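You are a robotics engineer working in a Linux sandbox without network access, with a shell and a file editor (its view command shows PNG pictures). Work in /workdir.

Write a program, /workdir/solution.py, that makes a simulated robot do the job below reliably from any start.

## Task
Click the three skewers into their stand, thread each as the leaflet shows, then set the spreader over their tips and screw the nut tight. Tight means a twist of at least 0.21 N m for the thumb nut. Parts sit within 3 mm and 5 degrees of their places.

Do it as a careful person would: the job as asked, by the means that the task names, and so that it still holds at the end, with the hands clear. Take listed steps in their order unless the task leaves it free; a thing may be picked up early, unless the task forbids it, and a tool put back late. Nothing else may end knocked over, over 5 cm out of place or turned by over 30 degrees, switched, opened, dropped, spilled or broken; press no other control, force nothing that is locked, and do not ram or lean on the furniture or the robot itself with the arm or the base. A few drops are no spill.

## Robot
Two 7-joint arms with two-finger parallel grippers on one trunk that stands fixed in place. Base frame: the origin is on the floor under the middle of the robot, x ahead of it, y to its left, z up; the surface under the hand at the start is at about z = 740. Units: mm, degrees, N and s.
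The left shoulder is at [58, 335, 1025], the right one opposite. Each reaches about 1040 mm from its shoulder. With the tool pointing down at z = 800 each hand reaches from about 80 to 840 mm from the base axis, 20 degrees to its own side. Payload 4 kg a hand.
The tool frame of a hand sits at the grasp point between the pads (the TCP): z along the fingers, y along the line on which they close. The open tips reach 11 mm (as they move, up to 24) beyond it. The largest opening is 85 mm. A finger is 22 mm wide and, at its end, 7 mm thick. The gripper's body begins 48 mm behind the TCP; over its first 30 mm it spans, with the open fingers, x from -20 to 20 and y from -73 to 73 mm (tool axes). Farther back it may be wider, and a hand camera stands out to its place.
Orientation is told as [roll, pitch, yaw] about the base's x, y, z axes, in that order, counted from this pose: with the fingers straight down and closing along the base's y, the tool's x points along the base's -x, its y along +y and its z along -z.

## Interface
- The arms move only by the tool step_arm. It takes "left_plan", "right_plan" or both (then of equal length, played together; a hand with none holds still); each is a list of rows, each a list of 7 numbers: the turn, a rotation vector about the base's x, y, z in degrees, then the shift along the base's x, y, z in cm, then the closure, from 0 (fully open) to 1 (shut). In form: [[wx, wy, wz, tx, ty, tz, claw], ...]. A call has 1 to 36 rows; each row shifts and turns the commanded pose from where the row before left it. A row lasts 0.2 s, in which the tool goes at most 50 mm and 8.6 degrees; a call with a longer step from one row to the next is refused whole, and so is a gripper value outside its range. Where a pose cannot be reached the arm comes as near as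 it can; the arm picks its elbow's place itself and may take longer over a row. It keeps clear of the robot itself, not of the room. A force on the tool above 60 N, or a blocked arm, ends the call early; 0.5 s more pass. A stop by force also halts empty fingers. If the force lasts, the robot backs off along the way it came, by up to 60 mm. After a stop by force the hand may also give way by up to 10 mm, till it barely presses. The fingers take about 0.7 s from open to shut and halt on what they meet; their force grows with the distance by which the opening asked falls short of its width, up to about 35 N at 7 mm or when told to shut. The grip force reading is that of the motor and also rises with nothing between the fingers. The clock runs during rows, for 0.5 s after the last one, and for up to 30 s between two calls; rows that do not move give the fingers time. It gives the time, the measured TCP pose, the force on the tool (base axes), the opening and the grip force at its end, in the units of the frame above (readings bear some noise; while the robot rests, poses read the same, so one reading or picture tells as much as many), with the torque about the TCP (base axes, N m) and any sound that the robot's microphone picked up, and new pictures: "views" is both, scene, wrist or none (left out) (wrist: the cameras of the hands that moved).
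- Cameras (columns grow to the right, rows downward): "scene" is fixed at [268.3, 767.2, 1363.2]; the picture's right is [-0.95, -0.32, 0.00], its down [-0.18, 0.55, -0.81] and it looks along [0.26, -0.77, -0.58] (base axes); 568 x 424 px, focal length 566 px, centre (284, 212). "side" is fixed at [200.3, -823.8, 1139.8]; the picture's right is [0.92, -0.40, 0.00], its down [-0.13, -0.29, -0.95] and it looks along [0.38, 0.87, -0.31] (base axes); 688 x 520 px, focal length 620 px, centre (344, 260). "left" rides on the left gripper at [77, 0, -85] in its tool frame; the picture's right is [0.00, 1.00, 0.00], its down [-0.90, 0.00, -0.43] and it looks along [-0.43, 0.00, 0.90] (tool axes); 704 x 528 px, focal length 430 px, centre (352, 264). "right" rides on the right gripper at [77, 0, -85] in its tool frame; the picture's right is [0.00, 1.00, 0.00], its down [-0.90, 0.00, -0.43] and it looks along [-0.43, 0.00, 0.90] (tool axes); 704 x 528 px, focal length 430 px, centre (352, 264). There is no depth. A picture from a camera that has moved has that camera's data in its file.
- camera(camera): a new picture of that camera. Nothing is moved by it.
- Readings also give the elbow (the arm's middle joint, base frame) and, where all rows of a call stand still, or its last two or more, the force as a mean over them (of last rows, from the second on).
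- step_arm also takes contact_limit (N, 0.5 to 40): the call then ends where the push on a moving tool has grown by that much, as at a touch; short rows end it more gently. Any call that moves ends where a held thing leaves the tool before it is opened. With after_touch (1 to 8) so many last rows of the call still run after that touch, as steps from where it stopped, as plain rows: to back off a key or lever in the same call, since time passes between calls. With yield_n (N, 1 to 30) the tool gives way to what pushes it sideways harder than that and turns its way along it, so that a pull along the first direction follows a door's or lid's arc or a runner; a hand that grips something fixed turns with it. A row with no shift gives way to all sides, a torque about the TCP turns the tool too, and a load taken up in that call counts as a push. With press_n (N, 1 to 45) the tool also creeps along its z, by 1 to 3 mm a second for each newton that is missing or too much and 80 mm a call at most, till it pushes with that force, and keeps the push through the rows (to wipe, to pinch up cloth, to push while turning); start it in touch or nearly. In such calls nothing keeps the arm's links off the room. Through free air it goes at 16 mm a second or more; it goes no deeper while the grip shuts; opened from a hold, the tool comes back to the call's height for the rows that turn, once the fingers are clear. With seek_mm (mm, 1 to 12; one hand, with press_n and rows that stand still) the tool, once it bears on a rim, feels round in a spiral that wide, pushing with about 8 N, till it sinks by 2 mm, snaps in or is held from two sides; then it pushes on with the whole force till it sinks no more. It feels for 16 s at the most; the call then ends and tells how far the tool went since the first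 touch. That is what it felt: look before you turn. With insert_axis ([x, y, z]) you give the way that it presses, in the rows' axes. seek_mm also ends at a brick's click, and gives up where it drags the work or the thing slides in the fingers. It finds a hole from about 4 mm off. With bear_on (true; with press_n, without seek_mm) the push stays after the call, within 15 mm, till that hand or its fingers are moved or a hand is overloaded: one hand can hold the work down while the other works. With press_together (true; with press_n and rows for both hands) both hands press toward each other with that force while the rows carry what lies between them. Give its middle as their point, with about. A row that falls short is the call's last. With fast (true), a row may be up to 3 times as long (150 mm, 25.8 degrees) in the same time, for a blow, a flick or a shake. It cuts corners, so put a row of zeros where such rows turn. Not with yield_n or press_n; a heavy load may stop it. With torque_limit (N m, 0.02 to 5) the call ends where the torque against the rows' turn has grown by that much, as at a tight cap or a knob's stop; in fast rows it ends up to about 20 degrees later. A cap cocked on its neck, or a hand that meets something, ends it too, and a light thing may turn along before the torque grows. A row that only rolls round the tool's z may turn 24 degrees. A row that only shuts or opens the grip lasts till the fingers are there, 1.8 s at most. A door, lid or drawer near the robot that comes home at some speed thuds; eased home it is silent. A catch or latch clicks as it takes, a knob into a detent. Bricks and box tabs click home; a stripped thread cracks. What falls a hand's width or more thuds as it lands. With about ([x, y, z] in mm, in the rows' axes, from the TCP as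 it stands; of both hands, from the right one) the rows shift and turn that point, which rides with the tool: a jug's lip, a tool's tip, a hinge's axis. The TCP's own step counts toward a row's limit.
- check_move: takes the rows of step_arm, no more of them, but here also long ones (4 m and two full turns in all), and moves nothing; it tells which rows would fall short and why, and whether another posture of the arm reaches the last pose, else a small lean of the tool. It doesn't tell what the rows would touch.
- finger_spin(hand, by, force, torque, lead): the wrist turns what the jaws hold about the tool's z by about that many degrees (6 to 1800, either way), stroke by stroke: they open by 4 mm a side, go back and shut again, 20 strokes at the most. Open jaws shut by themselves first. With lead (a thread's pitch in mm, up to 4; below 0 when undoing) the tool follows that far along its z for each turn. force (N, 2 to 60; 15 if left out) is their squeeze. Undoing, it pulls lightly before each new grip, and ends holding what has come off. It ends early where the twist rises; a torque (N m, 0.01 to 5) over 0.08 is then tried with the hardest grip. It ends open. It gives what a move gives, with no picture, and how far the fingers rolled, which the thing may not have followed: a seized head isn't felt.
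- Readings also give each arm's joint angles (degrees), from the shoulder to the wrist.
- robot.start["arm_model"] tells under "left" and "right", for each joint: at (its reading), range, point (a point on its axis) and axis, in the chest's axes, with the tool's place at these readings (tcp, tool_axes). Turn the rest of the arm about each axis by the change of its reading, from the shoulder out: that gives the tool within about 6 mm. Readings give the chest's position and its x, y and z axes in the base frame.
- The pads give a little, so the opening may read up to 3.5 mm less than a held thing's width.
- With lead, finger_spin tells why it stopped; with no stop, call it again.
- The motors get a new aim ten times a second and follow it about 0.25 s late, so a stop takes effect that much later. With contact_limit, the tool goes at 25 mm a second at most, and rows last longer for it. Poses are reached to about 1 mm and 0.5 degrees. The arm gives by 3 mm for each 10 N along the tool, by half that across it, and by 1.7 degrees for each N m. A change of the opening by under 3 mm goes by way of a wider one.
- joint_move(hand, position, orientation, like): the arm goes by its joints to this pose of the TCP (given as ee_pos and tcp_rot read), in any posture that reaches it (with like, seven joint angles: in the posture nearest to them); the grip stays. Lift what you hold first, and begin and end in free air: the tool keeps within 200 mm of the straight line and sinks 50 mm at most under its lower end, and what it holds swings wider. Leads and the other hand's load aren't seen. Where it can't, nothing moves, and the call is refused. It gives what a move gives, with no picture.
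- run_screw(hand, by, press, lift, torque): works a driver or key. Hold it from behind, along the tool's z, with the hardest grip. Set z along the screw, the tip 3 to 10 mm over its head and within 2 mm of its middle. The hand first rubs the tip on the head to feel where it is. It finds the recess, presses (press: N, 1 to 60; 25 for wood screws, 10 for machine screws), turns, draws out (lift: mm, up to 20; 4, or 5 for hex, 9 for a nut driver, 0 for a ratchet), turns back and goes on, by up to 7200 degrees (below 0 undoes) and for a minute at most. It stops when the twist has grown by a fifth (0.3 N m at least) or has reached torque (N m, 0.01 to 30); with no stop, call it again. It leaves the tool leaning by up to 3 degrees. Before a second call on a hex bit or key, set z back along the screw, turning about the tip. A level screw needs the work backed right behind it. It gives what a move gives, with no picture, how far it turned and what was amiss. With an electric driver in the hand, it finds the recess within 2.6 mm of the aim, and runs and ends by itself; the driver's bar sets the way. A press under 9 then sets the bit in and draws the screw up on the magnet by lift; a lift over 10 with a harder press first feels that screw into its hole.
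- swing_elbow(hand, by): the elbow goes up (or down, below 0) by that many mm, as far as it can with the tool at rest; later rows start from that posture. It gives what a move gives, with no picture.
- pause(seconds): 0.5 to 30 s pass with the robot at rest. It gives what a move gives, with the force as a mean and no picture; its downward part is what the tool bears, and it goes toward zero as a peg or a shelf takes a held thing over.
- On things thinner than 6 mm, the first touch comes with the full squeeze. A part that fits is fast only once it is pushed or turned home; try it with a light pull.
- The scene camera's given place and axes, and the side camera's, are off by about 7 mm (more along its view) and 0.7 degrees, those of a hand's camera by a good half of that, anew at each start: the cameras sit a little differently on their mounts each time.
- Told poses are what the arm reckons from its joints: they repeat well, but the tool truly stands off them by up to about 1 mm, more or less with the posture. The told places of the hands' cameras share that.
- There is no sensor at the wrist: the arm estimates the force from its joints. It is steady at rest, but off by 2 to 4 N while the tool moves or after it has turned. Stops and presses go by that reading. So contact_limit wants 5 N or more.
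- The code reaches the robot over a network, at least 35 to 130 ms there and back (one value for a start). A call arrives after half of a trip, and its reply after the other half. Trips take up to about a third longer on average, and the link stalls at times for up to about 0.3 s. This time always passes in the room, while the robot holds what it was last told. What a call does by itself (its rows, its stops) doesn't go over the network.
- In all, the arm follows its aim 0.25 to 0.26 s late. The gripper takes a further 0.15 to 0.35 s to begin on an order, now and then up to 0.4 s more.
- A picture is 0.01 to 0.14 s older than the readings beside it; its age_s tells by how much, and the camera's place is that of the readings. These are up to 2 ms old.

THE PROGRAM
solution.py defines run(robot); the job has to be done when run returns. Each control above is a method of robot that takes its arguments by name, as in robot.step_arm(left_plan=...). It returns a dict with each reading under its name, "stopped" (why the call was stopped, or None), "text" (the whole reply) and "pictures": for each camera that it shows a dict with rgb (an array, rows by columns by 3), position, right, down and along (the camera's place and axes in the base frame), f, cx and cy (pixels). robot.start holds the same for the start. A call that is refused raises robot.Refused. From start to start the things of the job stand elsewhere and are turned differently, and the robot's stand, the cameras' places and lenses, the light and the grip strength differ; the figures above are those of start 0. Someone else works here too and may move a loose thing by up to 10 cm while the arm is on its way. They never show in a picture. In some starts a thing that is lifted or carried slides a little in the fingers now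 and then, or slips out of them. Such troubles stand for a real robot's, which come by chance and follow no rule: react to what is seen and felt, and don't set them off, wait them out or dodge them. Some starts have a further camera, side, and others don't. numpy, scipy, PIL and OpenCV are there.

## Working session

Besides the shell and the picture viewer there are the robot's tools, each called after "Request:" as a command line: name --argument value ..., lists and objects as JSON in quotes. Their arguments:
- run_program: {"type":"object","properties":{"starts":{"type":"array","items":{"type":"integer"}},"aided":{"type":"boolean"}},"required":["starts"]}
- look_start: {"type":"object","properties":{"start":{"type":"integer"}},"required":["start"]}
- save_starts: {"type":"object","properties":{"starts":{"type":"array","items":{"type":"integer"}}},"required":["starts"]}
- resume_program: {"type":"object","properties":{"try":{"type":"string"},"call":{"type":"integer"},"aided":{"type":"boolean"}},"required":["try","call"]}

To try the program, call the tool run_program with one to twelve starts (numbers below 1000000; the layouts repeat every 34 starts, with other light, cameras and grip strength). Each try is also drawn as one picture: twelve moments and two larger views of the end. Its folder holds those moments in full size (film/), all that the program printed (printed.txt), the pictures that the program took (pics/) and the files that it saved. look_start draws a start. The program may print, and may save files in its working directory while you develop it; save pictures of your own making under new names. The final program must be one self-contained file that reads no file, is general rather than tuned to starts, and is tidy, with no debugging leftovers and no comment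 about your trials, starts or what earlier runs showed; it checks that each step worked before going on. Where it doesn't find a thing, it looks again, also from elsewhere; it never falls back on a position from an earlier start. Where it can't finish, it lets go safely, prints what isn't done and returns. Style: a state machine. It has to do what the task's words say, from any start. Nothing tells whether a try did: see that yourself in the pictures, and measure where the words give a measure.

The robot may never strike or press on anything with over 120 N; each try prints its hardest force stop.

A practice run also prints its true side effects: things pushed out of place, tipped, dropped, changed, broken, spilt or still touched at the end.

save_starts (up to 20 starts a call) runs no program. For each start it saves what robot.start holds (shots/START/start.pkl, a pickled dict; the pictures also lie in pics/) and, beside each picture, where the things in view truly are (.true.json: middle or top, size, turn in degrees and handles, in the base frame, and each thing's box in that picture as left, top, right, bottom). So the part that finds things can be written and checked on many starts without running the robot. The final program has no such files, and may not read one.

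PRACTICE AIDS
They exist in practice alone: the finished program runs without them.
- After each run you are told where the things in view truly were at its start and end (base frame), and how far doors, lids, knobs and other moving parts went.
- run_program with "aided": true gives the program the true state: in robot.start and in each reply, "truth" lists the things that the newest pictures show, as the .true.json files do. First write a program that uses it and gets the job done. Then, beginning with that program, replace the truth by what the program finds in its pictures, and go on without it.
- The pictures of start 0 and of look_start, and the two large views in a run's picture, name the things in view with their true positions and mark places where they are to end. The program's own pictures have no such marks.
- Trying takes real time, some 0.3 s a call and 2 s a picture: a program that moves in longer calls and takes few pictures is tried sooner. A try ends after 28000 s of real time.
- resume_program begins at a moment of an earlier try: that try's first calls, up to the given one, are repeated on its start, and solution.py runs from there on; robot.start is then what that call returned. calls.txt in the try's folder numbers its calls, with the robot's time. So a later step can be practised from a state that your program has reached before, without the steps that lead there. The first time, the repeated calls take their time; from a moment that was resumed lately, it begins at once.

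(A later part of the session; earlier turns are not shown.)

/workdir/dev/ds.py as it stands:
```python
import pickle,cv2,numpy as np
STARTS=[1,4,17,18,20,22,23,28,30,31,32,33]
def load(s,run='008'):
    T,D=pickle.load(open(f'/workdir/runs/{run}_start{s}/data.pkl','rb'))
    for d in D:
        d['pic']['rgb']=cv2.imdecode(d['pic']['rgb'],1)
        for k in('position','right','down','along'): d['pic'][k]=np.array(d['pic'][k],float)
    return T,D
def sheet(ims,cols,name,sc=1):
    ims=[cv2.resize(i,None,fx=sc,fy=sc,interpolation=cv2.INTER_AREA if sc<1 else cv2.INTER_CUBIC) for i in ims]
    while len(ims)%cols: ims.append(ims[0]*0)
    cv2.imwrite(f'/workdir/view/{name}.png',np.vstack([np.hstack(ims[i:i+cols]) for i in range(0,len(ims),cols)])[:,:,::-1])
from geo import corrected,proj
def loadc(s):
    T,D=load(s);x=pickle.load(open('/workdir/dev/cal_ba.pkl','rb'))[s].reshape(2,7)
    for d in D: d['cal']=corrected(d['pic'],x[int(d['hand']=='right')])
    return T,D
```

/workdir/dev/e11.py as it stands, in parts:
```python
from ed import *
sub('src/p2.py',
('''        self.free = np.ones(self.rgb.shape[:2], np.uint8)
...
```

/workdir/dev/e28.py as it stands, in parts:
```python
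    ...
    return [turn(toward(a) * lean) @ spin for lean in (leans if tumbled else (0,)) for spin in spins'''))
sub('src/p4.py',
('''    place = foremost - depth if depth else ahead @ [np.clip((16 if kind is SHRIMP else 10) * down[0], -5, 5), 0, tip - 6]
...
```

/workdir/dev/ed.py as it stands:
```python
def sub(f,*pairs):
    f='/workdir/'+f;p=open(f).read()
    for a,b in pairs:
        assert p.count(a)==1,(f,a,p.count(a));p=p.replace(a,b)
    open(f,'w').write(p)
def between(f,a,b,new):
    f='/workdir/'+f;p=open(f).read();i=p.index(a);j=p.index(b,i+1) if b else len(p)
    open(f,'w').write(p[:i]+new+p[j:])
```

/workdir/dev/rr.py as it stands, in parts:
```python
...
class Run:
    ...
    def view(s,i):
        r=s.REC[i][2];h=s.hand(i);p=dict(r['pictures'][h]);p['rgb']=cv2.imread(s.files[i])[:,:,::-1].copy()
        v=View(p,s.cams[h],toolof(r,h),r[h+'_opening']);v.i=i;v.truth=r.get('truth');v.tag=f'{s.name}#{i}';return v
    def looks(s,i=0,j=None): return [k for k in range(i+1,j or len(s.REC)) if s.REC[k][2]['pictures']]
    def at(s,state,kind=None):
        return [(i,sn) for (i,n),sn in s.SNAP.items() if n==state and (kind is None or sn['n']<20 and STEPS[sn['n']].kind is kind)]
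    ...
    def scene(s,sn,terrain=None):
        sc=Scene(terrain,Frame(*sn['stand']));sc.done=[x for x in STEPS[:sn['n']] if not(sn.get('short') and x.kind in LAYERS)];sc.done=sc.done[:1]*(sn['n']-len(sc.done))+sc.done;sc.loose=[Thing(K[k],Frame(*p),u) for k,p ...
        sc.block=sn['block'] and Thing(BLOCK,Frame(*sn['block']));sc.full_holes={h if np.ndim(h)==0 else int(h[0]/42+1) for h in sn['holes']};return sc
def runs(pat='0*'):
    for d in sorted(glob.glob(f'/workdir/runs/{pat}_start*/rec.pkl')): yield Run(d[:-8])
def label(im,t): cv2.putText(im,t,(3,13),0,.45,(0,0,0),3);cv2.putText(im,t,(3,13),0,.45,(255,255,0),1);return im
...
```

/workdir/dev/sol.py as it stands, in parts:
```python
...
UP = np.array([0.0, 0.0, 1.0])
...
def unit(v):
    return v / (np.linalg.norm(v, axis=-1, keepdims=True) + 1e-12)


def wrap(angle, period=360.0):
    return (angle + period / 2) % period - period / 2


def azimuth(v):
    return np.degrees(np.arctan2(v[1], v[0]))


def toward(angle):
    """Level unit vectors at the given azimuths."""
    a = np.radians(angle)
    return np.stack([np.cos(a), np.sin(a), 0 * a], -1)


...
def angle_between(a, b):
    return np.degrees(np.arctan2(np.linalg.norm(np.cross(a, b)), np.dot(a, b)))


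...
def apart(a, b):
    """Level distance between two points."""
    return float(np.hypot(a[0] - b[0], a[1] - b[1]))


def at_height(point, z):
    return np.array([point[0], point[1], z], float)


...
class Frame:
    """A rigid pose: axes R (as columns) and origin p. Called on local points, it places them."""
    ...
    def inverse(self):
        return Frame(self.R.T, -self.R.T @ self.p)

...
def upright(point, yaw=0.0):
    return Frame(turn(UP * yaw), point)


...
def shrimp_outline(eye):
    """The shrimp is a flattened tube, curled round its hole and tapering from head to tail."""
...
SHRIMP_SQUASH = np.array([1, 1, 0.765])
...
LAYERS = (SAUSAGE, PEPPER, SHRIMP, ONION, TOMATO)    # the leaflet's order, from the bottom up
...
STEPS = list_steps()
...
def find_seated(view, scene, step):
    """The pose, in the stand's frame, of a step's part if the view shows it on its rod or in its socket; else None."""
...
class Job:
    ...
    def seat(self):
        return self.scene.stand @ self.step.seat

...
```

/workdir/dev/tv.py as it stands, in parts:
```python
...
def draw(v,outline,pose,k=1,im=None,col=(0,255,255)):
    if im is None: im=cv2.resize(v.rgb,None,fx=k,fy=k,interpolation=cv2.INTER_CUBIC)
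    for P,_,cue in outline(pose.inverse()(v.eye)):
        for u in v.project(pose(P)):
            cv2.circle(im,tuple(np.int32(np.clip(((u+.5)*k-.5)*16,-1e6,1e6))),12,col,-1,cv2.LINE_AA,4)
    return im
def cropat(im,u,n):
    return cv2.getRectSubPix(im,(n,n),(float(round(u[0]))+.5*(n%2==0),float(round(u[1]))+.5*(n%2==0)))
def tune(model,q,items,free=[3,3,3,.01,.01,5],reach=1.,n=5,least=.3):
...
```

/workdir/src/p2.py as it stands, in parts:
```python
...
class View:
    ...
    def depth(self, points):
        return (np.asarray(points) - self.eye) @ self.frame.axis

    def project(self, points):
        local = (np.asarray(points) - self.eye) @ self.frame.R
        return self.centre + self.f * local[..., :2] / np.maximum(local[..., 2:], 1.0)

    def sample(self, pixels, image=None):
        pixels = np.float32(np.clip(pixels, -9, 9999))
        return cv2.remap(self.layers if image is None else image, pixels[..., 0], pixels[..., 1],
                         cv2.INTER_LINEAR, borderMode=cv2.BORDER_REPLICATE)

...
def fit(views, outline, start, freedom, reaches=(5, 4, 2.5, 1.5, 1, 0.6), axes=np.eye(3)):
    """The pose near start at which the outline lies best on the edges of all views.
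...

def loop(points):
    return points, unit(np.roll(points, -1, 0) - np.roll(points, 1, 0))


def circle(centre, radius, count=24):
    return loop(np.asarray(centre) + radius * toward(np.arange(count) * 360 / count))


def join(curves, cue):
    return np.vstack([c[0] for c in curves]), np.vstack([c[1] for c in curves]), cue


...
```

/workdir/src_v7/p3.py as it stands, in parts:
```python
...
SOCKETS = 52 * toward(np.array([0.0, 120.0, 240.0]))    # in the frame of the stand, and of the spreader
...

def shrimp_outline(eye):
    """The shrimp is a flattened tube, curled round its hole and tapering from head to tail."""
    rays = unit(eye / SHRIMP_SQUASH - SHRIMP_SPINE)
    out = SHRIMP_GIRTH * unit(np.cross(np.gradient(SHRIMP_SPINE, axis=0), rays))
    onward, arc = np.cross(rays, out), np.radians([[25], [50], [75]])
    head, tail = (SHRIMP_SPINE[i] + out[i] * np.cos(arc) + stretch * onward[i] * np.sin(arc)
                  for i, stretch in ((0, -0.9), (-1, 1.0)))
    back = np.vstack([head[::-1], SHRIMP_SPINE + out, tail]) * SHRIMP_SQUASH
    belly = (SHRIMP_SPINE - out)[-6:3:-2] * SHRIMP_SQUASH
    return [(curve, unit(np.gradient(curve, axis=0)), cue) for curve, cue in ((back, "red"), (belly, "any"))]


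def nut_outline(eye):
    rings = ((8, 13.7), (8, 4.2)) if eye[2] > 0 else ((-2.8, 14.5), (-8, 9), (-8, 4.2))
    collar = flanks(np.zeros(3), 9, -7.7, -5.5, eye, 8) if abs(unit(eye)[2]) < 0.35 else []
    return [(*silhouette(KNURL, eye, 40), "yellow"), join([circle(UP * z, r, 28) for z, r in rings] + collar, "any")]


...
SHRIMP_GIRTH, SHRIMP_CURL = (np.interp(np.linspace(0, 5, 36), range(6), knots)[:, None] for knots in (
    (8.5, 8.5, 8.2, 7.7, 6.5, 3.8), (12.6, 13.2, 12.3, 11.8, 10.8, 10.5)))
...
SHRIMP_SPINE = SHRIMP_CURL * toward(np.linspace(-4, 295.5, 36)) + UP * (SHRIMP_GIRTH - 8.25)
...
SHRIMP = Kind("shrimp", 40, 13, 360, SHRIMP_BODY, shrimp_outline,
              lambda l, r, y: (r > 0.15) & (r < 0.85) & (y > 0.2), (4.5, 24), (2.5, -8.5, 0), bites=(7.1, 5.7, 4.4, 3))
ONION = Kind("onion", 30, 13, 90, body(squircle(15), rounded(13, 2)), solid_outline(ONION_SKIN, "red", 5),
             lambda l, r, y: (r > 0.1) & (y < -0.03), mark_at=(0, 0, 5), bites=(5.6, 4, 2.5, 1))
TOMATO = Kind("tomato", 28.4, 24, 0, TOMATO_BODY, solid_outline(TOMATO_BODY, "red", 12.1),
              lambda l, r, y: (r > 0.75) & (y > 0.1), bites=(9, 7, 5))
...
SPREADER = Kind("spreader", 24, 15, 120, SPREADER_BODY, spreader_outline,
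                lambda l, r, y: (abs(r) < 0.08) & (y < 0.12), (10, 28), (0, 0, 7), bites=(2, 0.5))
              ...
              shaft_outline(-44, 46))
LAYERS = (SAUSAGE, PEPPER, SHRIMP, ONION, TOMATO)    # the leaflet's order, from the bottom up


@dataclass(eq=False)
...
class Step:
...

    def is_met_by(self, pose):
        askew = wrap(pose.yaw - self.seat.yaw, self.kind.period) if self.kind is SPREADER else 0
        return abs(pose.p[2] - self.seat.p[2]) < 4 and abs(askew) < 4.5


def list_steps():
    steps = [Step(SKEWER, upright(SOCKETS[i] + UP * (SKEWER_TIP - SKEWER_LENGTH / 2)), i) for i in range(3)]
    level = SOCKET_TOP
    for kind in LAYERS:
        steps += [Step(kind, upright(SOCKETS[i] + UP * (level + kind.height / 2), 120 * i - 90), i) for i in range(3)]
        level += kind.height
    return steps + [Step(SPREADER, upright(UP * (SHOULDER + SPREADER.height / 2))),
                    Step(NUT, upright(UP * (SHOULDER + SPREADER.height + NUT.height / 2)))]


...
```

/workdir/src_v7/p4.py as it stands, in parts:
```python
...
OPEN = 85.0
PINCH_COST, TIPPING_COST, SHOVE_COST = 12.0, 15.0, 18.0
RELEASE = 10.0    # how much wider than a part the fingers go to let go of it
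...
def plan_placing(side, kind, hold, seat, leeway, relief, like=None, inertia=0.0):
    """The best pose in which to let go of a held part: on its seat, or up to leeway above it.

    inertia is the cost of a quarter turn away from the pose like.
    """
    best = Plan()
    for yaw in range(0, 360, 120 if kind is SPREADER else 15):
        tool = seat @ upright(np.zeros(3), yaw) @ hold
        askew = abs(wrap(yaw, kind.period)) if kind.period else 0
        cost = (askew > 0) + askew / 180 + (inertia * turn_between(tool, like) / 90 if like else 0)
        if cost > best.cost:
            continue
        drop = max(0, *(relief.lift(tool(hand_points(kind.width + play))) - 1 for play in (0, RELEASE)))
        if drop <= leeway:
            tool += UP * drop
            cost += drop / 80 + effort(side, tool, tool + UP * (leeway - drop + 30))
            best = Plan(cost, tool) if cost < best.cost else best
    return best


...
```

```bash
cd /workdir/dev; cat > t89.py <<'EOF'
from rr import *
D=pickle.load(open('shr.pkl','rb'));tiles=[];R={}
for d in D:
    P0,P1,P2=(Frame(*p) for p in d['P']);t0,t1,t2=d['T'];h=Frame(*d['hold'])
    e0=wrap(t0['yaw']-P0.yaw);e1=wrap(t1['yaw']-P1.yaw)
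    if t0['tilt']>3 or t1['tilt']>6: print('tilted',d['name'],t0['tilt'],round(P0.lean),t1['tilt'],round(e0),round(e1));continue
    if abs(e0)>2.5 or abs(e1-e0)>2.5:
        print(d['name'],d['calls'],round(e0,1),round(e1-e0,1))
        r=R.setdefault(d['dir'],None) or Run(d['dir']);v=r.view(d['calls'][0])
        tiles.append(label(cropat(draw(v,shrimp_outline,P0,2),v.project(P0.p)*2,300),f"{v.tag} {e0:.1f}"))
tiles=tiles[:15]+[tiles[0]*0]*(-len(tiles[:15])%5)
cv2.imwrite('../view/a.png',np.vstack([np.hstack(tiles[i:i+5]) for i in range(0,len(tiles),5)])[:,:,::-1])
EOF
python t89.py
```

```text
240 (237, 243, 248) 7.1 -0.8
240 (253, 259, 264) 3.1 -0.6
252 (237, 243, 248) 1.4 -7.3
tilted 252 175 0 175 -175 -175
268 (225, 231, 236) 3.4 0.4
268 (255, 261, 266) 2.9 0.0
271 (191, 197, 202) 4.5 -0.1
tilted 272 0 0 7 1 -6
292 (193, 199, 204) 2.5 7.9
tilted 294 0 0 11 2 -2
300 (217, 223, 228) -2.3 -7.3
278 (419, 425, 430) 3.4 -0.9
281 (369, 375, 380) 36.4 1.2
tilted 281 175 0 165 178 -179
284 (214, 220, 225) -3.5 0.4
311 (234, 240, 245) 5.7 0.2
313 (189, 195, 200) 4.6 -0.4
313 (209, 215, 220) 3.8 0.2
327 (193, 199, 204) -2.4 -2.6
tilted 327 0 0 8 3 3
334 (189, 195, 200) -2.9 -0.6
341 (269, 275, 280) 3.9 -0.7
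345 (198, 204, 209) 2.8 -0.0
358 (327, 333, 338) 0.2 -7.2
tilted 358 175 23 152 -177 -177
362 (429, 435, 440) 2.8 -1.2
tilted 362 175 0 175 180 -180
tilted 375 175 0 175 -179 -177
tilted 379 175 0 175 -174 -174
```

View /workdir/view/a.png

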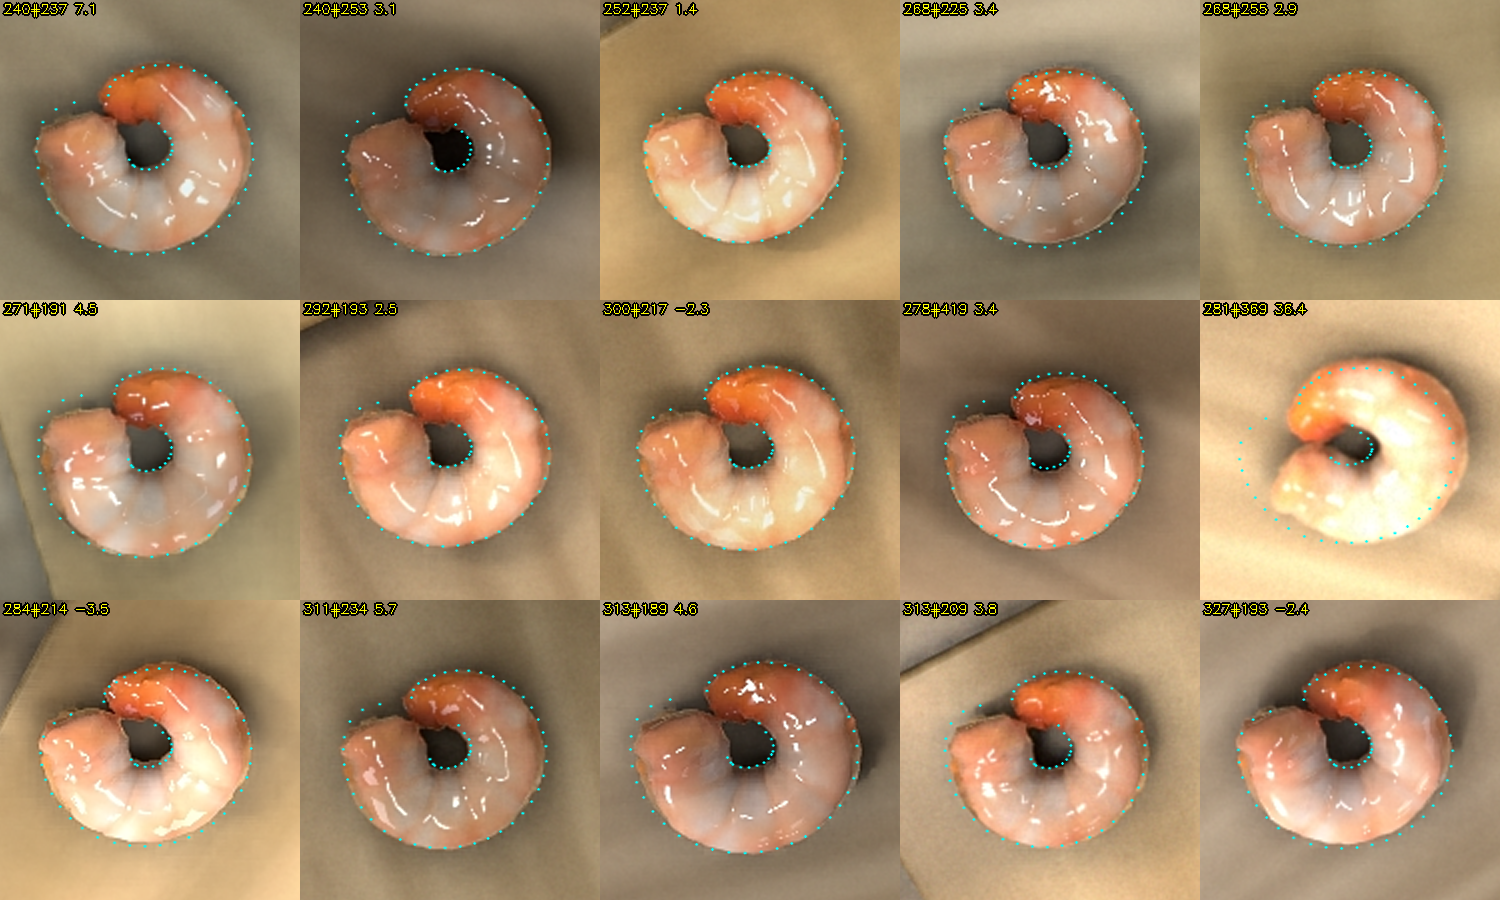

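```bash
cd /workdir/dev; cat > t90.py <<'EOF'
# cache cropped shrimp views with true yaw
from rr import *
D=pickle.load(open('shr.pkl','rb'));out=[];cur=None
def crop(v,p):
    u=np.int32(v.project(p));n=int(34*v.f/v.depth(p))+12;a=np.maximum(u-n,0);b=np.minimum(u+n,[704,528])
    if (b-a<20).any(): return None
    s=np.s_[a[1]:b[1],a[0]:b[0]];v.layers=v.layers[s].copy();v.rgb=v.rgb[s].copy();v.free=np.pad(v.free[s][2:-2,2:-2],2);v.centre=v.centre-a;v.truth=None;return v
for d in D:
    if cur is None or cur.dir!=d['dir']: cur=Run(d['dir'])
    r=cur;P=[Frame(*p) for p in d['P']];ct,ca,cs=d['calls'];co=r.looks(0,ct)[-1]
    for tag,c,t,p in (('over',co,d['T'][0],P[0]),('table',ct,d['T'][0],P[0]),('hand',ca,d['T'][1],P[1]),('seat',cs,d['T'][2],P[2])):
        if t['tilt']>1: continue
        if tag=='seat': p=upright(at_height(p.p,805.5),p.yaw)
        v=crop(r.view(c),p.p)
        if v: out.append(dict(tag=tag,v=v,p=upright(p.p,t['yaw']),planned=p,t=t,head=round(azimuth(d['hold'][0][:,0])),id=(d['name'],ct)))
pickle.dump(out,open('cache/shrv.pkl','wb'));print(len(out))
EOF
python t90.py; cat > t91.py <<'EOF'
from rr import *
D=pickle.load(open('cache/shrv.pkl','rb'));G=collections.defaultdict(list)
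g=np.dstack([*np.meshgrid(np.arange(-27,27,1/7),np.arange(27,-27,-1/7))]);g=np.dstack([g,0*g[...,0]])
for d in D:
    v=d['v'];f=fit([v],shrimp_outline,d['p'],[3,3,.01,.01,.01,.01],(3,2,1,.6));e=unit(f.pose.inverse()(v.eye))
    if f.support<.5 or d['tag']=='over': continue
    k=(d['tag'],int(round(azimuth(e)/45)*45),int(round(angle_between(e,UP)/12)*12))
    G[k].append((v.sample(v.project(f.pose(g)),v.rgb)*v.camera.gain,f.pose.inverse()(v.eye)))
tiles=[]
for k,L in sorted(sorted(G.items(),key=lambda x:-len(x[1]))[:12]):
    im=np.uint8(np.mean([x[0] for x in L],0).clip(0,255));e=np.mean([x[1] for x in L],0)
    for P,_,_ in shrimp_outline(e):
        Q=e+(P-e)*(e[2]/(e[2]-P[:,2:]))
        for q in Q: cv2.circle(im,(int((q[0]+27)*7),int((27-q[1])*7)),1,(0,255,255),-1)
    cv2.drawMarker(im,(189,189),(0,255,0));tiles.append(label(im,f'{k} {len(L)}'))
cv2.imwrite('../view/a.png',np.vstack([np.hstack(tiles[i:i+4]) for i in range(0,12,4)])[:,:,::-1])
EOF
python t91.py
```

```text
468
```

View /workdir/view/a.png

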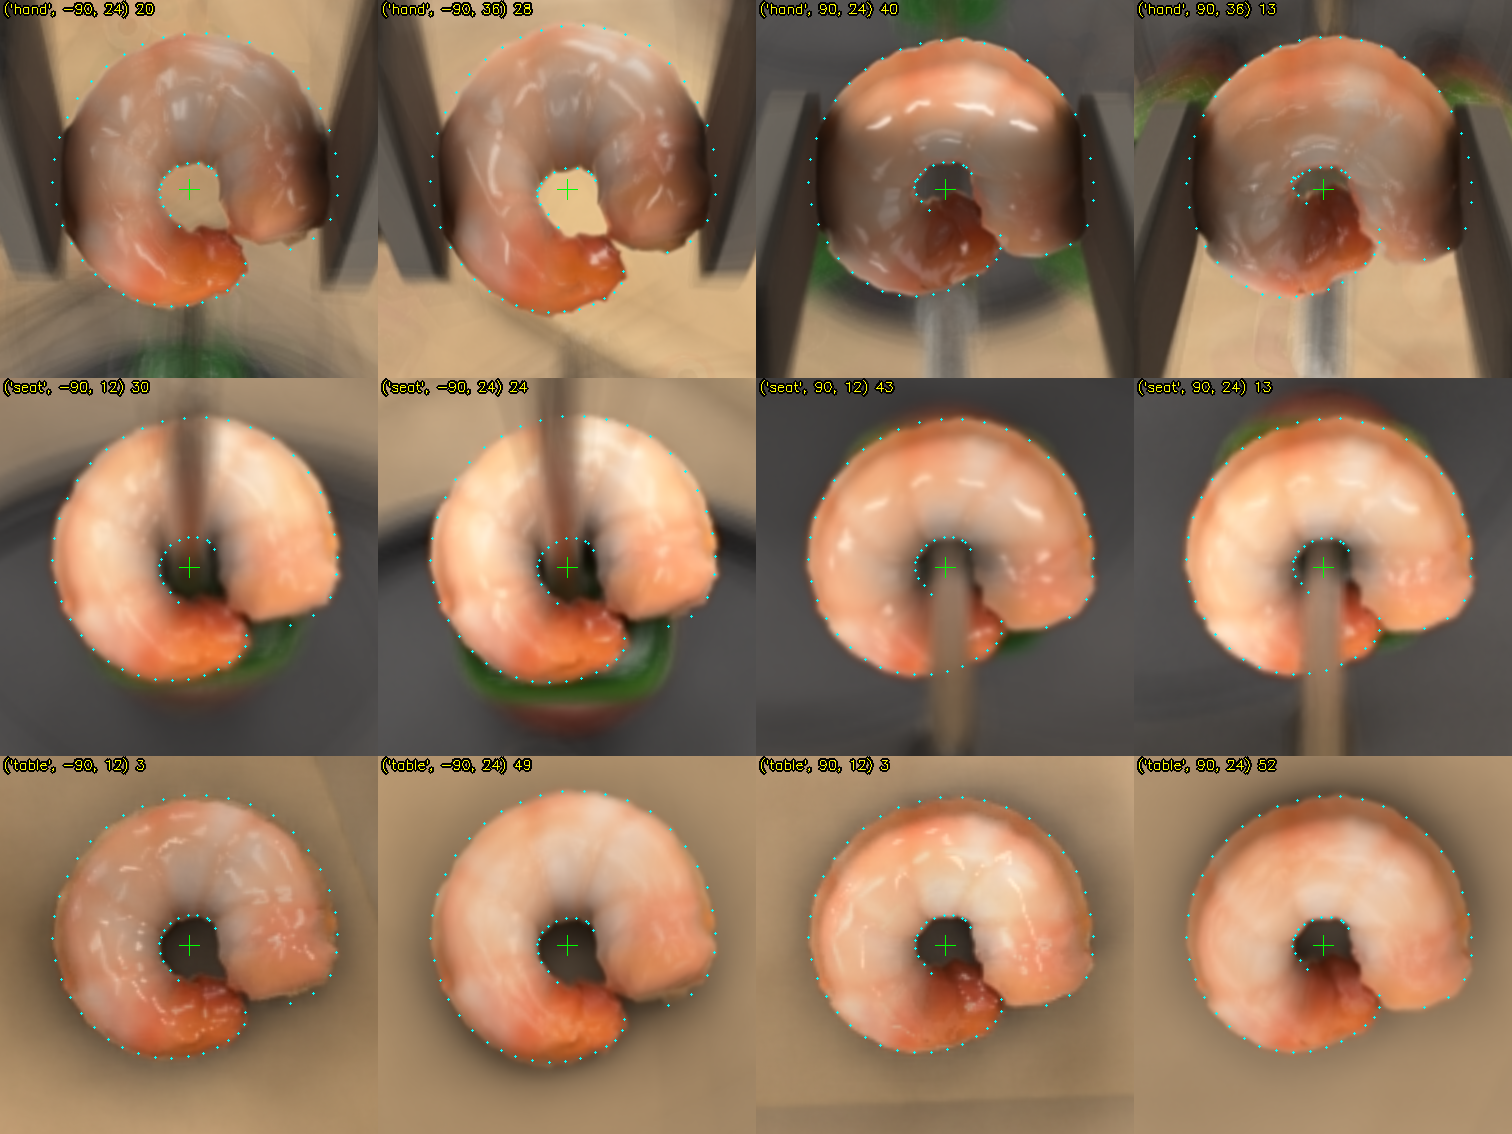

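```bash
cd /workdir/dev; sed -n 41,60p tv.py; cat > t92.py <<'EOF'
from rr import *
D=pickle.load(open('cache/shrv.pkl','rb'))
def poly(k,n):
    k=np.array(k);return np.column_stack([np.interp(np.linspace(0,len(k)-1,n),range(len(k)),c) for c in k.T])
def model(q,cues=('red','any','any','red')):
    G,C=(np.interp(np.linspace(0,5,36),range(6),k)[:,None] for k in (q[:6],q[6:12]))
    S=C*toward(np.linspace(-4,295.5,36))+UP*(G-8.25);head=poly(q[12:24].reshape(-1,3),12);tail=poly(q[24:].reshape(-1,3),12)
    def outline(eye):
        rays=unit(eye/SHRIMP_SQUASH-S);out=G*unit(np.cross(np.gradient(S,axis=0),rays))
        back=(S+out)[:-1]*SHRIMP_SQUASH;belly=(S-out)[-6:3:-2]*SHRIMP_SQUASH
        return [(c,unit(np.gradient(c,axis=0)),cue) for c,cue in zip((back,belly,head,tail),cues)]
    return outline
q0=np.r_[(8.5,8.5,8.2,7.7,6.5,3.8),(12.6,13.2,12.3,11.8,10.8,10.5),(9,-8.4,1),(12.5,-8.4,1),(16,-7.6,1),(19.2,-5.9,0),(5.5,-13.2,-3),(7.3,-11.5,-3),(8,-9.3,-3),(7.2,-7.2,-3),(5,-5,-3)]
def ev(m,fr=10):
    rng=np.random.default_rng(0);E=collections.defaultdict(list)
    for d in D:
        p=d['p'];s=upright(p.p,p.yaw+rng.normal(0,3));f=fit([d['v']],m,s,[3,3,.01,.01,.01,fr],(4,3,2,1,.6))
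        E[d['tag'],np.sign(d['head'])].append([wrap(f.pose.yaw-p.yaw),f.support])
    for k,A in sorted(E.items()):
        A=np.array(A);print('  ',k[0],k[1],len(A),'pct',np.percentile(A[:,0],[2,10,50,90,98]).round(1),'supp',np.percentile(A[:,1],[5,50]))
if __name__=='__main__':
    print('old');ev(shrimp_outline);print('new');ev(model(q0));print('red');ev(model(q0,('red','any','red','red')))
EOF
python t92.py
```

```text
                for j,(P,t,c) in enumerate(m(e)):
                    nn,o,st,sz=trace(v,f.pose(P),t@f.pose.R.T,c,reach);w=st.clip(0,1)/(1+(o/.6/reach)**2)*v.shows(f.pose(P))
                    J.append(np.column_stack([np.array([((x[j][0]-P)*(nn@f.pose.R)).sum(1)/.02 for x in ps]).T,nn,np.radians(np.cross(f.pose(P)-f.pose.p,nn))])*w[:,None]);Y.append(o*w)
            J=np.vstack(J);Y=np.concatenate(Y);A,B=J[:,:-6],J[:,-6:];Pj=B@np.linalg.inv(B.T@B+np.diag(1/np.square(free)))
            A=A-Pj@(B.T@A);H+=A.T@A;g+=A.T@Y
        q+=np.linalg.solve(H,g)
    print(len(items),q,'\n   ',np.mean(E,0),np.std(E,0),np.min(E,0)[-1]);return q
old
   hand -1 54 pct [-11.4  -6.6  -3.    0.7   1.7] supp [0.72 0.81]
   hand 1 57 pct [-5.  -4.1 -2.5 -1.3 -1. ] supp [0.79 0.87]
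   over -1 60 pct [-6.3 -3.5 -1.   4.   5.1] supp [0.83 0.89]
   over 1 59 pct [-1.4 -0.8  0.1  1.9  2.6] supp [0.88 0.92]
   seat -1 60 pct [-0.7 -0.4  2.5  4.4  5. ] supp [0.68 0.83]
   seat 1 59 pct [-0.9 -0.3  1.   2.   3.6] supp [0.74 0.85]
   table -1 60 pct [-7.6 -5.4 -3.1  0.4  1.5] supp [0.74 0.81]
   table 1 59 pct [-3.3 -1.6 -0.7  0.1  0.4] supp [0.86 0.92]
new
   hand -1 54 pct [-3.  -1.9  0.5  2.5  3.4] supp [0.72 0.81]
   hand 1 57 pct [-7.  -5.8 -3.4 -1.8 -0.2] supp [0.77 0.84]
   over -1 60 pct [1.4 1.8 3.2 5.  7.3] supp [0.79 0.89]
   over 1 59 pct [-0.4  0.2  1.1  2.2  3.2] supp [0.89 0.92]
   seat -1 60 pct [2.1 2.5 3.4 4.5 5. ] supp [0.72 0.85]
   seat 1 59 pct [-2.3 -1.5 -0.4  0.3  0.6] supp [0.74 0.84]
   table -1 60 pct [0.7 1.2 2.3 3.3 6.3] supp [0.76 0.84]
   table 1 59 pct [-3.5 -3.  -1.4 -0.1  0.5] supp [0.85 0.91]
red
   hand -1 54 pct [-2.1 -1.5  1.6  3.2  4.9] supp [0.7  0.81]
   hand 1 57 pct [-6.6 -6.1 -3.  -1.5  1.2] supp [0.75 0.85]
   over -1 60 pct [2.3 2.6 3.7 5.1 5.7] supp [0.83 0.9 ]
   over 1 59 pct [-1.4 -1.   0.2  1.5  2.9] supp [0.8  0.91]
   seat -1 60 pct [2.1 2.6 3.5 4.5 5. ] supp [0.72 0.85]
   seat 1 59 pct [-2.5 -1.9 -0.5  0.3  0.7] supp [0.74 0.82]
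   table -1 60 pct [1.3 2.2 2.9 4.3 5. ] supp [0.7 0.8]
   table 1 59 pct [-4.5 -3.1 -1.3 -0.1  0.9] supp [0.83 0.9 ]
```

```bash
cd /workdir/dev; cat > t93.py <<'EOF'
from t92 import *
def model2(q,cues):
    G,C=(np.interp(np.linspace(0,5,36),range(6),k)[:,None] for k in (q[:6],q[6:12]))
    S=np.c_[C*toward(np.linspace(-4,295.5,36))+UP*(G-8.25),G]
    head=np.c_[poly(q[12:24].reshape(-1,3),10),np.full(10,q[-2])];tail=np.c_[poly(q[24:39].reshape(-1,3),9),np.full(9,q[-1])]
    T=(S[1:-1],S[-6:3:-2],head,tail)
    def outline(eye):
        o=[]
        for t,cue in zip(T,cues):
            c=(t[:,:3]+t[:,3:]*unit(np.cross(np.gradient(t[:,:3],axis=0),eye/SHRIMP_SQUASH-t[:,:3])))*SHRIMP_SQUASH
            o.append((c,unit(np.gradient(c,axis=0)),cue))
        return o
    return outline
if __name__=='__main__':
  for cues in (('red','any','any','red'),('red','any','red','red')):
    q=tune(lambda q:model2(q,cues),np.r_[q0,0,0],[(d['p'],[d['v']]) for d in D[::3]],[3,3,.01,.01,.01,.01],1.,5)
    ev(model2(q,cues));pickle.dump(q,open(f'cache/q{cues[2]}.pkl','wb'))
EOF
time python t93.py
```

```text
156 [  8.75   8.46   8.17   7.72   6.37   3.77  11.65  13.23  12.52  12.3   10.79   9.84   9.02  -7.47   2.54  12.39  -7.38   2.93  15.77  -6.65   2.17  18.86  -4.7    2.23
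   5.66 -13.36  -3.36   7.23 -11.53  -3.55   8.03  -9.96  -4.08   7.33  -7.75  -2.     5.04  -5.02  -3.34   0.52  -0.05] 
    [-0.11  0.02 -0.    0.    0.86] [0.79 0.74 0.   0.   0.06] 0.6086178969109759
   hand -1 54 pct [-7.6 -6.1 -2.4  0.3  1.5] supp [0.72 0.83]
   hand 1 57 pct [-4.3 -3.8 -2.  -1.  -0.7] supp [0.82 0.91]
   over -1 60 pct [-0.6 -0.   1.3  3.3  4.9] supp [0.83 0.9 ]
   over 1 59 pct [-0.3 -0.1  0.8  1.8  2.4] supp [0.9  0.94]
   seat -1 60 pct [0.3 0.7 1.7 2.5 3.2] supp [0.74 0.87]
   seat 1 59 pct [-0.9 -0.5  0.2  0.9  1.1] supp [0.77 0.85]
   table -1 60 pct [-2.  -1.1 -0.4  1.2  2.2] supp [0.78 0.85]
   table 1 59 pct [-1.7 -1.3 -0.6  0.   0.2] supp [0.89 0.94]
156 [  8.75   8.46   8.17   7.71   6.36   3.74  11.61  13.3   12.63  12.32  10.71   9.76   9.01  -7.87   2.65  12.46  -7.52   3.62  15.91  -6.82   2.91  19.13  -4.96   2.15
   5.62 -13.33  -3.42   7.17 -11.52  -3.55   8.03  -9.93  -4.12   7.36  -7.72  -2.01   5.09  -4.97  -3.33   0.09  -0.07] 
    [-0.12  0.03 -0.    0.    0.86] [0.81 0.76 0.   0.   0.07] 0.6217311182283004
   hand -1 54 pct [-4.8 -3.  -0.8  0.3  1.6] supp [0.73 0.84]
   hand 1 57 pct [-3.6 -2.5 -1.3 -0.4  0.1] supp [0.8  0.89]
   over -1 60 pct [-0.1  0.5  1.3  2.   2.3] supp [0.86 0.92]
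   over 1 59 pct [-1.  -0.7  0.1  0.9  2.4] supp [0.81 0.93]
   seat -1 60 pct [-0.   0.3  1.2  1.8  2.1] supp [0.74 0.86]
   seat 1 59 pct [-1.3 -0.6  0.2  0.9  1.5] supp [0.76 0.85]
   table -1 60 pct [-0.9 -0.5  0.3  1.1  1.4] supp [0.77 0.86]
   table 1 59 pct [-2.1 -1.  -0.4  0.4  0.7] supp [0.88 0.94]
real	1m5.989s
user	1m5.842s
sys	0m0.262s
```

```bash
cd /workdir/dev; cat > t94.py <<'EOF'
# when do seated pieces turn?
from rr import *
tot=collections.defaultdict(list)
for pat in sys.argv[1].split(','):
  for r in runs(pat):
    H=collections.defaultdict(list);st=None;keys=list(r.SNAP)
    for i,(n,k,rep) in enumerate(r.REC):
        for t in rep.get('truth') or []:
            if 'stand' in t['name']: st=t
            elif st and 40<apart(t['centre'],st['centre'])<62 and 770<t['centre'][2]<850:
                a=azimuth(np.array(t['centre'])-st['centre']);s=int(round((a-st['yaw']-90)/120))%3
                k=[k for k in K if k in t['name']][0];y=t['yaw']-st['yaw']
                kk=[x for x in keys if x[0]<i][-1];n=r.SNAP[kk]['n']
                if n<20 and (not H[k,s] or H[k,s][-1][0]!=y): H[k,s].append((y,kk[1][:3]+str(i-kk[0])+':'+STEPS[n].kind.name[:3]+('=' if STEPS[n].socket==s else '')))
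    for (k,s),h in H.items():
        if k in('pepper','shrimp','onion'):
            ch=[(int(wrap(b[0]-a[0])),b[1]) for a,b in zip(h,h[1:])]
            for c,w in ch: tot[k,w].append(c)
            if abs(sum(c for c,_ in ch))>=4: print(r.name,k,s,*[f'{c:+d}@{w}' for c,w in ch][:12])
for k,v in sorted(tot.items(),key=lambda x:-np.square(np.clip(x[1],-9,9)).sum())[:14]: print(k,len(v),'sum',sum(v),'ss',np.square(v).sum())
EOF
python t94.py 012,015
```

```text
252 shrimp 1 -5@thr2:shr=
260 shrimp 2 -6@thr2:shr= +1@tig1:nut -1@tig1:nut +1@tig1:nut
309 pepper 0 +7@thr2:pep= +1@thr2:shr=
311 shrimp 0 +5@thr2:shr=
322 shrimp 0 -6@thr2:shr=
327 shrimp 1 -4@thr2:shr=
('shrimp', 'thr2:shr=') 36 sum -44 ss 248
('pepper', 'thr2:pep=') 23 sum 10 ss 80
('onion', 'tig1:nut') 24 sum 4 ss 24
('onion', 'thr2:oni=') 20 sum 19 ss 23
('pepper', 'tig1:nut') 19 sum -1 ss 19
('shrimp', 'thr2:shr') 4 sum -7 ss 15
('shrimp', 'tig1:nut') 14 sum 6 ss 14
('pepper', 'thr2:pep') 2 sum -4 ss 8
('onion', 'thr2:tom=') 6 sum -2 ss 6
('pepper', 'thr2:shr=') 5 sum -1 ss 5
('onion', 'thr2:oni') 1 sum 2 ss 4
('pepper', 'set2:spr') 3 sum 1 ss 3
('shrimp', 'set2:spr') 3 sum 1 ss 3
('pepper', 'sta1:nut') 3 sum 1 ss 3
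```

```bash
cd /workdir/dev; cat > t95.py <<'EOF'
# when do onions / tomatoes tilt further?
from rr import *
tot=collections.defaultdict(list)
for pat in sys.argv[1].split(','):
  for r in runs(pat):
    H=collections.defaultdict(list);st=None;keys=list(r.SNAP)
    for i,(n,k,rep) in enumerate(r.REC):
        for t in rep.get('truth') or []:
            if 'stand' in t['name']: st=t
            elif st and 40<apart(t['centre'],st['centre'])<62 and 770<t['centre'][2]<850:
                a=azimuth(np.array(t['centre'])-st['centre']);s=int(round((a-st['yaw']-90)/120))%3
                k=[k for k in K if k in t['name']][0];y=min(t['tilt'],180-t['tilt'])
                kk=[x for x in keys if x[0]<i][-1];n=r.SNAP[kk]['n']
                if n<20 and k in('onion','tomato'):
                    if H[k,s] and n>15+s: tot[k,kk[1]+':'+STEPS[n].kind.name[:3]].append((y-H[k,s][-1][0],rep['time']-H[k,s][-1][1]))
                    H[k,s].append((y,rep['time']))
for k,v in sorted(tot.items()):
    v=np.array(v)
    if abs(v[:,0]).sum()>1: print(k,len(v),'sum',v[:,0].sum(),'abs',abs(v[:,0]).sum(),'time',round(v[:,1].sum()),'deg/100s',(100*v[:,0].sum()/v[:,1].sum()).round(2))
EOF
python t95.py 009,012,015
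```

```text
('onion', 'set_spreader:spr') 162 sum 3.0 abs 3.0 time 349 deg/100s 0.86
('onion', 'start_nut:nut') 96 sum 1.0 abs 5.0 time 167 deg/100s 0.6
('onion', 'thread:tom') 159 sum -12.0 abs 18.0 time 398 deg/100s -3.01
('onion', 'tighten:nut') 318 sum 35.0 abs 41.0 time 16339 deg/100s 0.21
('tomato', 'set_spreader:spr') 162 sum 13.0 abs 13.0 time 349 deg/100s 3.73
('tomato', 'start_nut:nut') 96 sum 3.0 abs 3.0 time 167 deg/100s 1.8
('tomato', 'thread:tom') 151 sum 25.0 abs 25.0 time 372 deg/100s 6.73
('tomato', 'tighten:nut') 318 sum 64.0 abs 70.0 time 16339 deg/100s 0.39
```

```bash
cd /workdir/dev; cat > t96.py <<'EOF'
from t92 import *
def model3(q):
    G,C=(np.interp(np.linspace(0,5,36),range(6),k)[:,None] for k in (q[:6],q[6:12]))
    S=C*toward(np.linspace(-4,295.5,36))+UP*(G-8.25);head=poly(q[12:24].reshape(-1,3),10);tail=poly(q[24:].reshape(-1,3),9)
    def outline(eye):
        out=G*unit(np.cross(np.gradient(S,axis=0),eye/SHRIMP_SQUASH-S))
        back=(S+out)[1:-1]*SHRIMP_SQUASH;belly=(S-out)[-6:3:-2]*SHRIMP_SQUASH
        return [(c,unit(np.gradient(c,axis=0)),cue) for c,cue in zip((back,belly,head,tail),('red','any','red','red'))]
    return outline
q=pickle.load(open('cache/qred.pkl','rb'))[:-2];q[14::3]*=.765
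q=tune(model3,q,[(d['p'],[d['v']]) for i,d in enumerate(D) if i%2 and d['tag']!='over' or d['tag']=='hand'],[3,3,.01,.01,.01,.01],.8,4).round(1)
ev(model3(q));print(q.tolist())
EOF
time python t96.py
```

```text
241 [  8.39   8.49   8.16   7.77   6.32   3.7   11.97  13.1   12.64  12.37  10.76   9.79   9.03  -8.04   2.05  13.17  -7.43   3.14  16.68  -6.45   2.6   19.16  -5.07   1.56
   5.52 -13.25  -2.7    6.66 -11.93  -2.57   7.95  -9.87  -3.78   7.39  -8.55  -0.97   5.09  -5.07  -2.77] 
    [ 0.11 -0.01 -0.    0.    0.85] [0.79 0.78 0.   0.   0.06] 0.5719576378948904
   hand -1 54 pct [-4.5 -3.7 -1.6  0.1  1.8] supp [0.73 0.84]
   hand 1 57 pct [-2.1 -1.7 -0.6  0.2  0.6] supp [0.79 0.89]
   over -1 60 pct [-0.8  0.2  1.1  1.8  2.3] supp [0.84 0.91]
   over 1 59 pct [-0.8 -0.5  0.3  1.6  3.5] supp [0.81 0.93]
   seat -1 60 pct [-0.4  0.1  0.8  1.7  2. ] supp [0.73 0.85]
   seat 1 59 pct [-0.9 -0.5  0.2  1.1  1.5] supp [0.76 0.85]
   table -1 60 pct [-1.4 -0.8  0.2  1.1  1.5] supp [0.74 0.86]
   table 1 59 pct [-0.8 -0.5  0.1  0.7  1. ] supp [0.87 0.93]
[8.4, 8.5, 8.2, 7.8, 6.3, 3.7, 12.0, 13.1, 12.6, 12.4, 10.8, 9.8, 9.0, -8.0, 2.1, 13.2, -7.4, 3.1, 16.7, -6.4, 2.6, 19.2, -5.1, 1.6, 5.5, -13.2, -2.7, 6.7, -11.9, -2.6, 7.9, -9.9, -3.8, 7.4, -8.5, -1.0, 5.1, -5.1, -2.8]
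real	0m26.944s
user	0m26.847s
sys	0m0.248s
```

```bash
cd /workdir; md5sum solution.py; diff -rq src src_v7 && echo "src == src_v7"; cp solution.py dev/final_019.py; grep -n "SHRIMP_" src/*.py | cut -c1-150
```

```text
6966494154318025f0db8a286933b41f  solution.py
src == src_v7
src/p3.py:61:    rays = unit(eye / SHRIMP_SQUASH - SHRIMP_SPINE)
src/p3.py:62:    out = SHRIMP_GIRTH * unit(np.cross(np.gradient(SHRIMP_SPINE, axis=0), rays))
src/p3.py:64:    head, tail = (SHRIMP_SPINE[i] + out[i] * np.cos(arc) + stretch * onward[i] * np.sin(arc)
src/p3.py:66:    back = np.vstack([head[::-1], SHRIMP_SPINE + out, tail]) * SHRIMP_SQUASH
src/p3.py:67:    belly = (SHRIMP_SPINE - out)[-6:3:-2] * SHRIMP_SQUASH
src/p3.py:134:SHRIMP_GIRTH, SHRIMP_CURL = (np.interp(np.linspace(0, 5, 36), range(6), knots)[:, None] for knots in (
src/p3.py:136:SHRIMP_SQUASH = np.array([1, 1, 0.765])
src/p3.py:137:SHRIMP_SPINE = SHRIMP_CURL * toward(np.linspace(-4, 295.5, 36)) + UP * (SHRIMP_GIRTH - 8.25)
src/p3.py:138:SHRIMP_SECTION = np.interp(AROUND, (0, 56, 176, 236, 300, 320, 345), (21, 21.7, 19.5, 17.3, 14, 15, 21))
src/p3.py:139:SHRIMP_BODY = body(SHRIMP_SECTION, rounded(13, 5))
src/p3.py:150:SHRIMP = Kind("shrimp", 40, 13, 360, SHRIMP_BODY, shrimp_outline,
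```

```bash
cd /workdir/dev; diff -rq ../src ../src_v7 && cat > e29.py <<'EOF'
from ed import *
between('src/p3.py','def shrimp_outline(eye):','def nut_outline','''def shrimp_outline(eye):
    """The shrimp is a flattened tube, curled round its hole and tapering from its cut head to its tail."""
    out = SHRIMP_GIRTH * unit(np.cross(np.gradient(SHRIMP_SPINE, axis=0), eye / SHRIMP_SQUASH - SHRIMP_SPINE))
    back, belly = (SHRIMP_SPINE + out)[1:-1] * SHRIMP_SQUASH, (SHRIMP_SPINE - out)[-6:3:-2] * SHRIMP_SQUASH
    return [join([stroke(SHRIMP_HEAD), stroke(back), stroke(SHRIMP_TAIL)], "red"), (*stroke(belly), "any")]


''')
between('src/p3.py','SHRIMP_GIRTH, SHRIMP_CURL =','SHRIMP_SQUASH = np','''SHRIMP_GIRTH = through((8.4, 8.5, 8.2, 7.8, 6.3, 3.7), 36)
SHRIMP_CURL = through((12, 13.1, 12.6, 12.4, 10.8, 9.8), 36)
SHRIMP_HEAD = through(((9, -8, 2.1), (13.2, -7.4, 3.1), (16.7, -6.4, 2.6), (19.2, -5.1, 1.6)), 10)
SHRIMP_TAIL = through(((5.5, -13.2, -2.7), (6.7, -11.9, -2.6), (7.9, -9.9, -3.8), (7.4, -8.5, -1), (5.1, -5.1, -2.8)), 9)
''')
sub('src/p2.py',('''def loop(points):''','''def through(knots, count):
    """So many values on a broken line through the knots, one to a row."""
    stations = np.linspace(0, len(knots) - 1, count)
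    return np.column_stack([np.interp(stations, range(len(knots)), c) for c in np.reshape(knots, (len(knots), -1)).T])


def stroke(points):
    return points, unit(np.gradient(points, axis=0))


def loop(points):'''))
sub('src/p3.py',
('''    def is_met_by(self, pose):
        askew = wrap(pose.yaw - self.seat.yaw, self.kind.period) if self.kind is SPREADER else 0
        return abs(pose.p[2] - self.seat.p[2]) < 4 and abs(askew) < 4.5
''','''    def askew(self, pose):
        """How far a pose is turned from the seat."""
        return wrap(pose.yaw - self.seat.yaw, self.kind.period) if self.kind.period else 0

    def is_met_by(self, pose):
        return abs(pose.p[2] - self.seat.p[2]) < 4 and abs(self.askew(pose)) < 4.5
'''),
('''def list_steps():
''','''def list_steps():
    """The whole job. The play in the holes is used so that the top layers lie level on the shrimp's sloping back."""
'''),
('''        steps += [Step(kind, upright(SOCKETS[i] + UP * (level + kind.height / 2), 120 * i - 90), i) for i in range(3)]
''','''        place = upright([*OFF_CENTRE.get(kind, (0, 0)), level + kind.height / 2])
        steps += [Step(kind, upright(SOCKETS[i], 120 * i - 90) @ place, i) for i in range(3)]
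'''),
('''from the bottom up
''','''from the bottom up
OFF_CENTRE = {SHRIMP: (0, -0.6), ONION: (0.4, 1), TOMATO: (-0.3, -0.6)}    # from the skewer, in the part's axes
'''))
sub('src/p4.py',
('''cost = (askew > 0) + askew / 180 +''','''cost = ASKEW_COST * (askew > 0) + askew / 60 +'''),
('''PINCH_COST, TIPPING_COST, SHOVE_COST = 12.0, 15.0, 18.0''','''ASKEW_COST, PINCH_COST, TIPPING_COST, SHOVE_COST = 5.0, 12.0, 15.0, 18.0'''))
EOF
python e29.py; cd ..; sh build.sh; cat dev/mock.py
```

```text
from tv import *
import sys,collections
class Mock:
    class Refused(Exception): pass
    def __init__(s,n):
        s.start=pickle.load(open(f'/workdir/shots/{n}/start.pkl','rb'));s.t={h:toolof(s.start,h) for h in SIDES};s.r=dict(s.start);s.time=0;s.calls=0;s.worst=0
    def step_arm(s,left_plan=None,right_plan=None,**k):
        h='left' if left_plan is not None else 'right';rows=left_plan or right_plan;assert 1<=len(rows)<=36
        for r in rows:
            assert np.linalg.norm(r[:3])<8.6 and np.linalg.norm(r[3:6])<5 and 0<=r[6]<=1,r
            s.t[h]=Frame(turn(r[:3])@s.t[h].R,s.t[h].p+10*np.array(r[3:6]))
            if s.calls>4: s.worst=max(s.worst,strain(h,s.t[h]))
        if 'contact_limit' in k and job.arm.load is NUT and apart(s.t[h].p,job.scene.stand.p)<5: s.t[h].p[2]=920
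        s.time+=.2*len(rows)+.6;s.calls+=1
        s.r=dict(s.r);s.r[h+'_ee_pos']=s.t[h].p;s.r[h+'_tcp_rot']=Rotation.from_matrix(s.t[h].R@np.diag([-1.,1,-1])).as_euler('xyz',degrees=True)
        s.r[h+'_joint angles']=[0]*7;s.r[h+'_gripper_force']=30;s.r[h+'_opening']=85*(1-r[6]) if r[6]<1 else job.step.kind.width;s.r['heard']='snap';s.r['stopped']=None
        return s.r
    def finger_spin(s,**k): return dict(s.r,stopped='torque',**{'fingers rolled':'1.0'})
real=Scene.review
sol.measure=lambda v,t,ter:t.pose;sol.measure_held=lambda v,t:t.pose;sol.measure_skewer=lambda v,s,p,t:p;Scene.track_stand=lambda s,v:True;sol.find_seated=lambda v,s,st:st.seat
sol.calibrate=lambda *a:True
take=Job.take;al=Job.align
def t2(self):
    p=self.grasp;print(f'{p.thing.kind.name[:3]}{np.int32(p.thing.pose.p[:2])} {p.side[0]} c{p.cost:.1f} h{p.tool.yaw:.0f} t{p.tool.lean:.0f} o{p.opening-p.thing.kind.width:.0f}',end=' ');return take(self)
def a2(self):
    p=self.placing;print(f'> c{p.cost:.1f} h{p.tool.yaw:.0f} z{(p.tool@self.arm.hold.inverse()).p[2]:.0f}',end=' | '+'\n'*(len(self.scene.done)%3==2));return al(self)
if '-v' in sys.argv: Job.take=t2;Job.align=a2
for n in [int(a) for a in sys.argv[1:] if a.isdigit()] or STARTS:
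    T,D,cams=views(n);m=Mock(n);job=Job(m);lr=job.look_round
    def look_round():
        lr();return {h:[d['view'] for d in D if d['tag']=='survey' and d['hand']==h] for h in SIDES}
    job.look_round=look_round
    Scene.review=lambda s,v,a: real(s,v,a) if len(v)>1 and not s.done else None
    t0=time.time();job.run();print(n,'cpu %.0f time %.0f calls %d worst %.2f'%(time.time()-t0,m.time,m.calls,m.worst),job.scene.stand.p,job.scene.stand.yaw)
```

```bash
cd /workdir/dev; cat > t97.py <<'EOF'
# yaw error of find_seated (stand frame) against truth after release
from rr import *
E=collections.defaultdict(list)
for r in runs(sys.argv[1]):
    for c,sn in r.at('check'):
        st=STEPS[sn['n']];k=st.kind
        if k not in LAYERS or not k.period: continue
        v=r.view(r.looks(c)[0]);sc=r.scene(sn);seat=sc.stand@st.seat;sc.sight_stand=lambda v:None
        T=[t for t in v.truth if k.name in t['name'] and np.linalg.norm(t['centre']-seat.p)<9];S=[t for t in v.truth if 'stand' in t['name']]
        p=find_seated(v,sc,st)
        if T and S and p and T[0]['tilt']<20: E[k.name].append([wrap((sc.stand@p).yaw-T[0]['yaw'],k.period),wrap(sc.stand.yaw-S[0]['yaw']-90,120)])
        elif T: print(r.name,c,k.name,p,T[0]['tilt'])
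for k,A in E.items(): A=np.array(A);print(k,len(A),np.percentile(A[:,0],[0,10,50,90,100]).round(1),'stand',np.percentile(A[:,1],[0,10,50,90,100]).round(1))
EOF
(python t97.py 015 > /tmp/a.txt &) ; python t97.py 012; sleep 8; cat /tmp/a.txt
```

```text
252 318 shrimp <sol.Frame object at 0x7fb2bed8b230> 175
pepper 24 [-1.1 -0.2  0.3  1.   1.2] stand [-0.5 -0.4  0.   0.3  0.3]
shrimp 23 [-0.7 -0.3  1.1  1.7  1.9] stand [-0.5 -0.4  0.   0.3  0.3]
onion 23 [-1.  -0.5  0.6  2.1  2.6] stand [-0.5 -0.4  0.   0.3  0.3]
pepper 36 [-0.5 -0.1  0.5  0.9  1.2] stand [-0.4 -0.3 -0.   0.2  0.3]
shrimp 36 [-0.6 -0.2  0.7  1.5  2. ] stand [-0.4 -0.3 -0.   0.2  0.3]
onion 36 [-1.  -0.1  0.9  1.9  2.8] stand [-0.4 -0.3 -0.   0.2  0.3]
```

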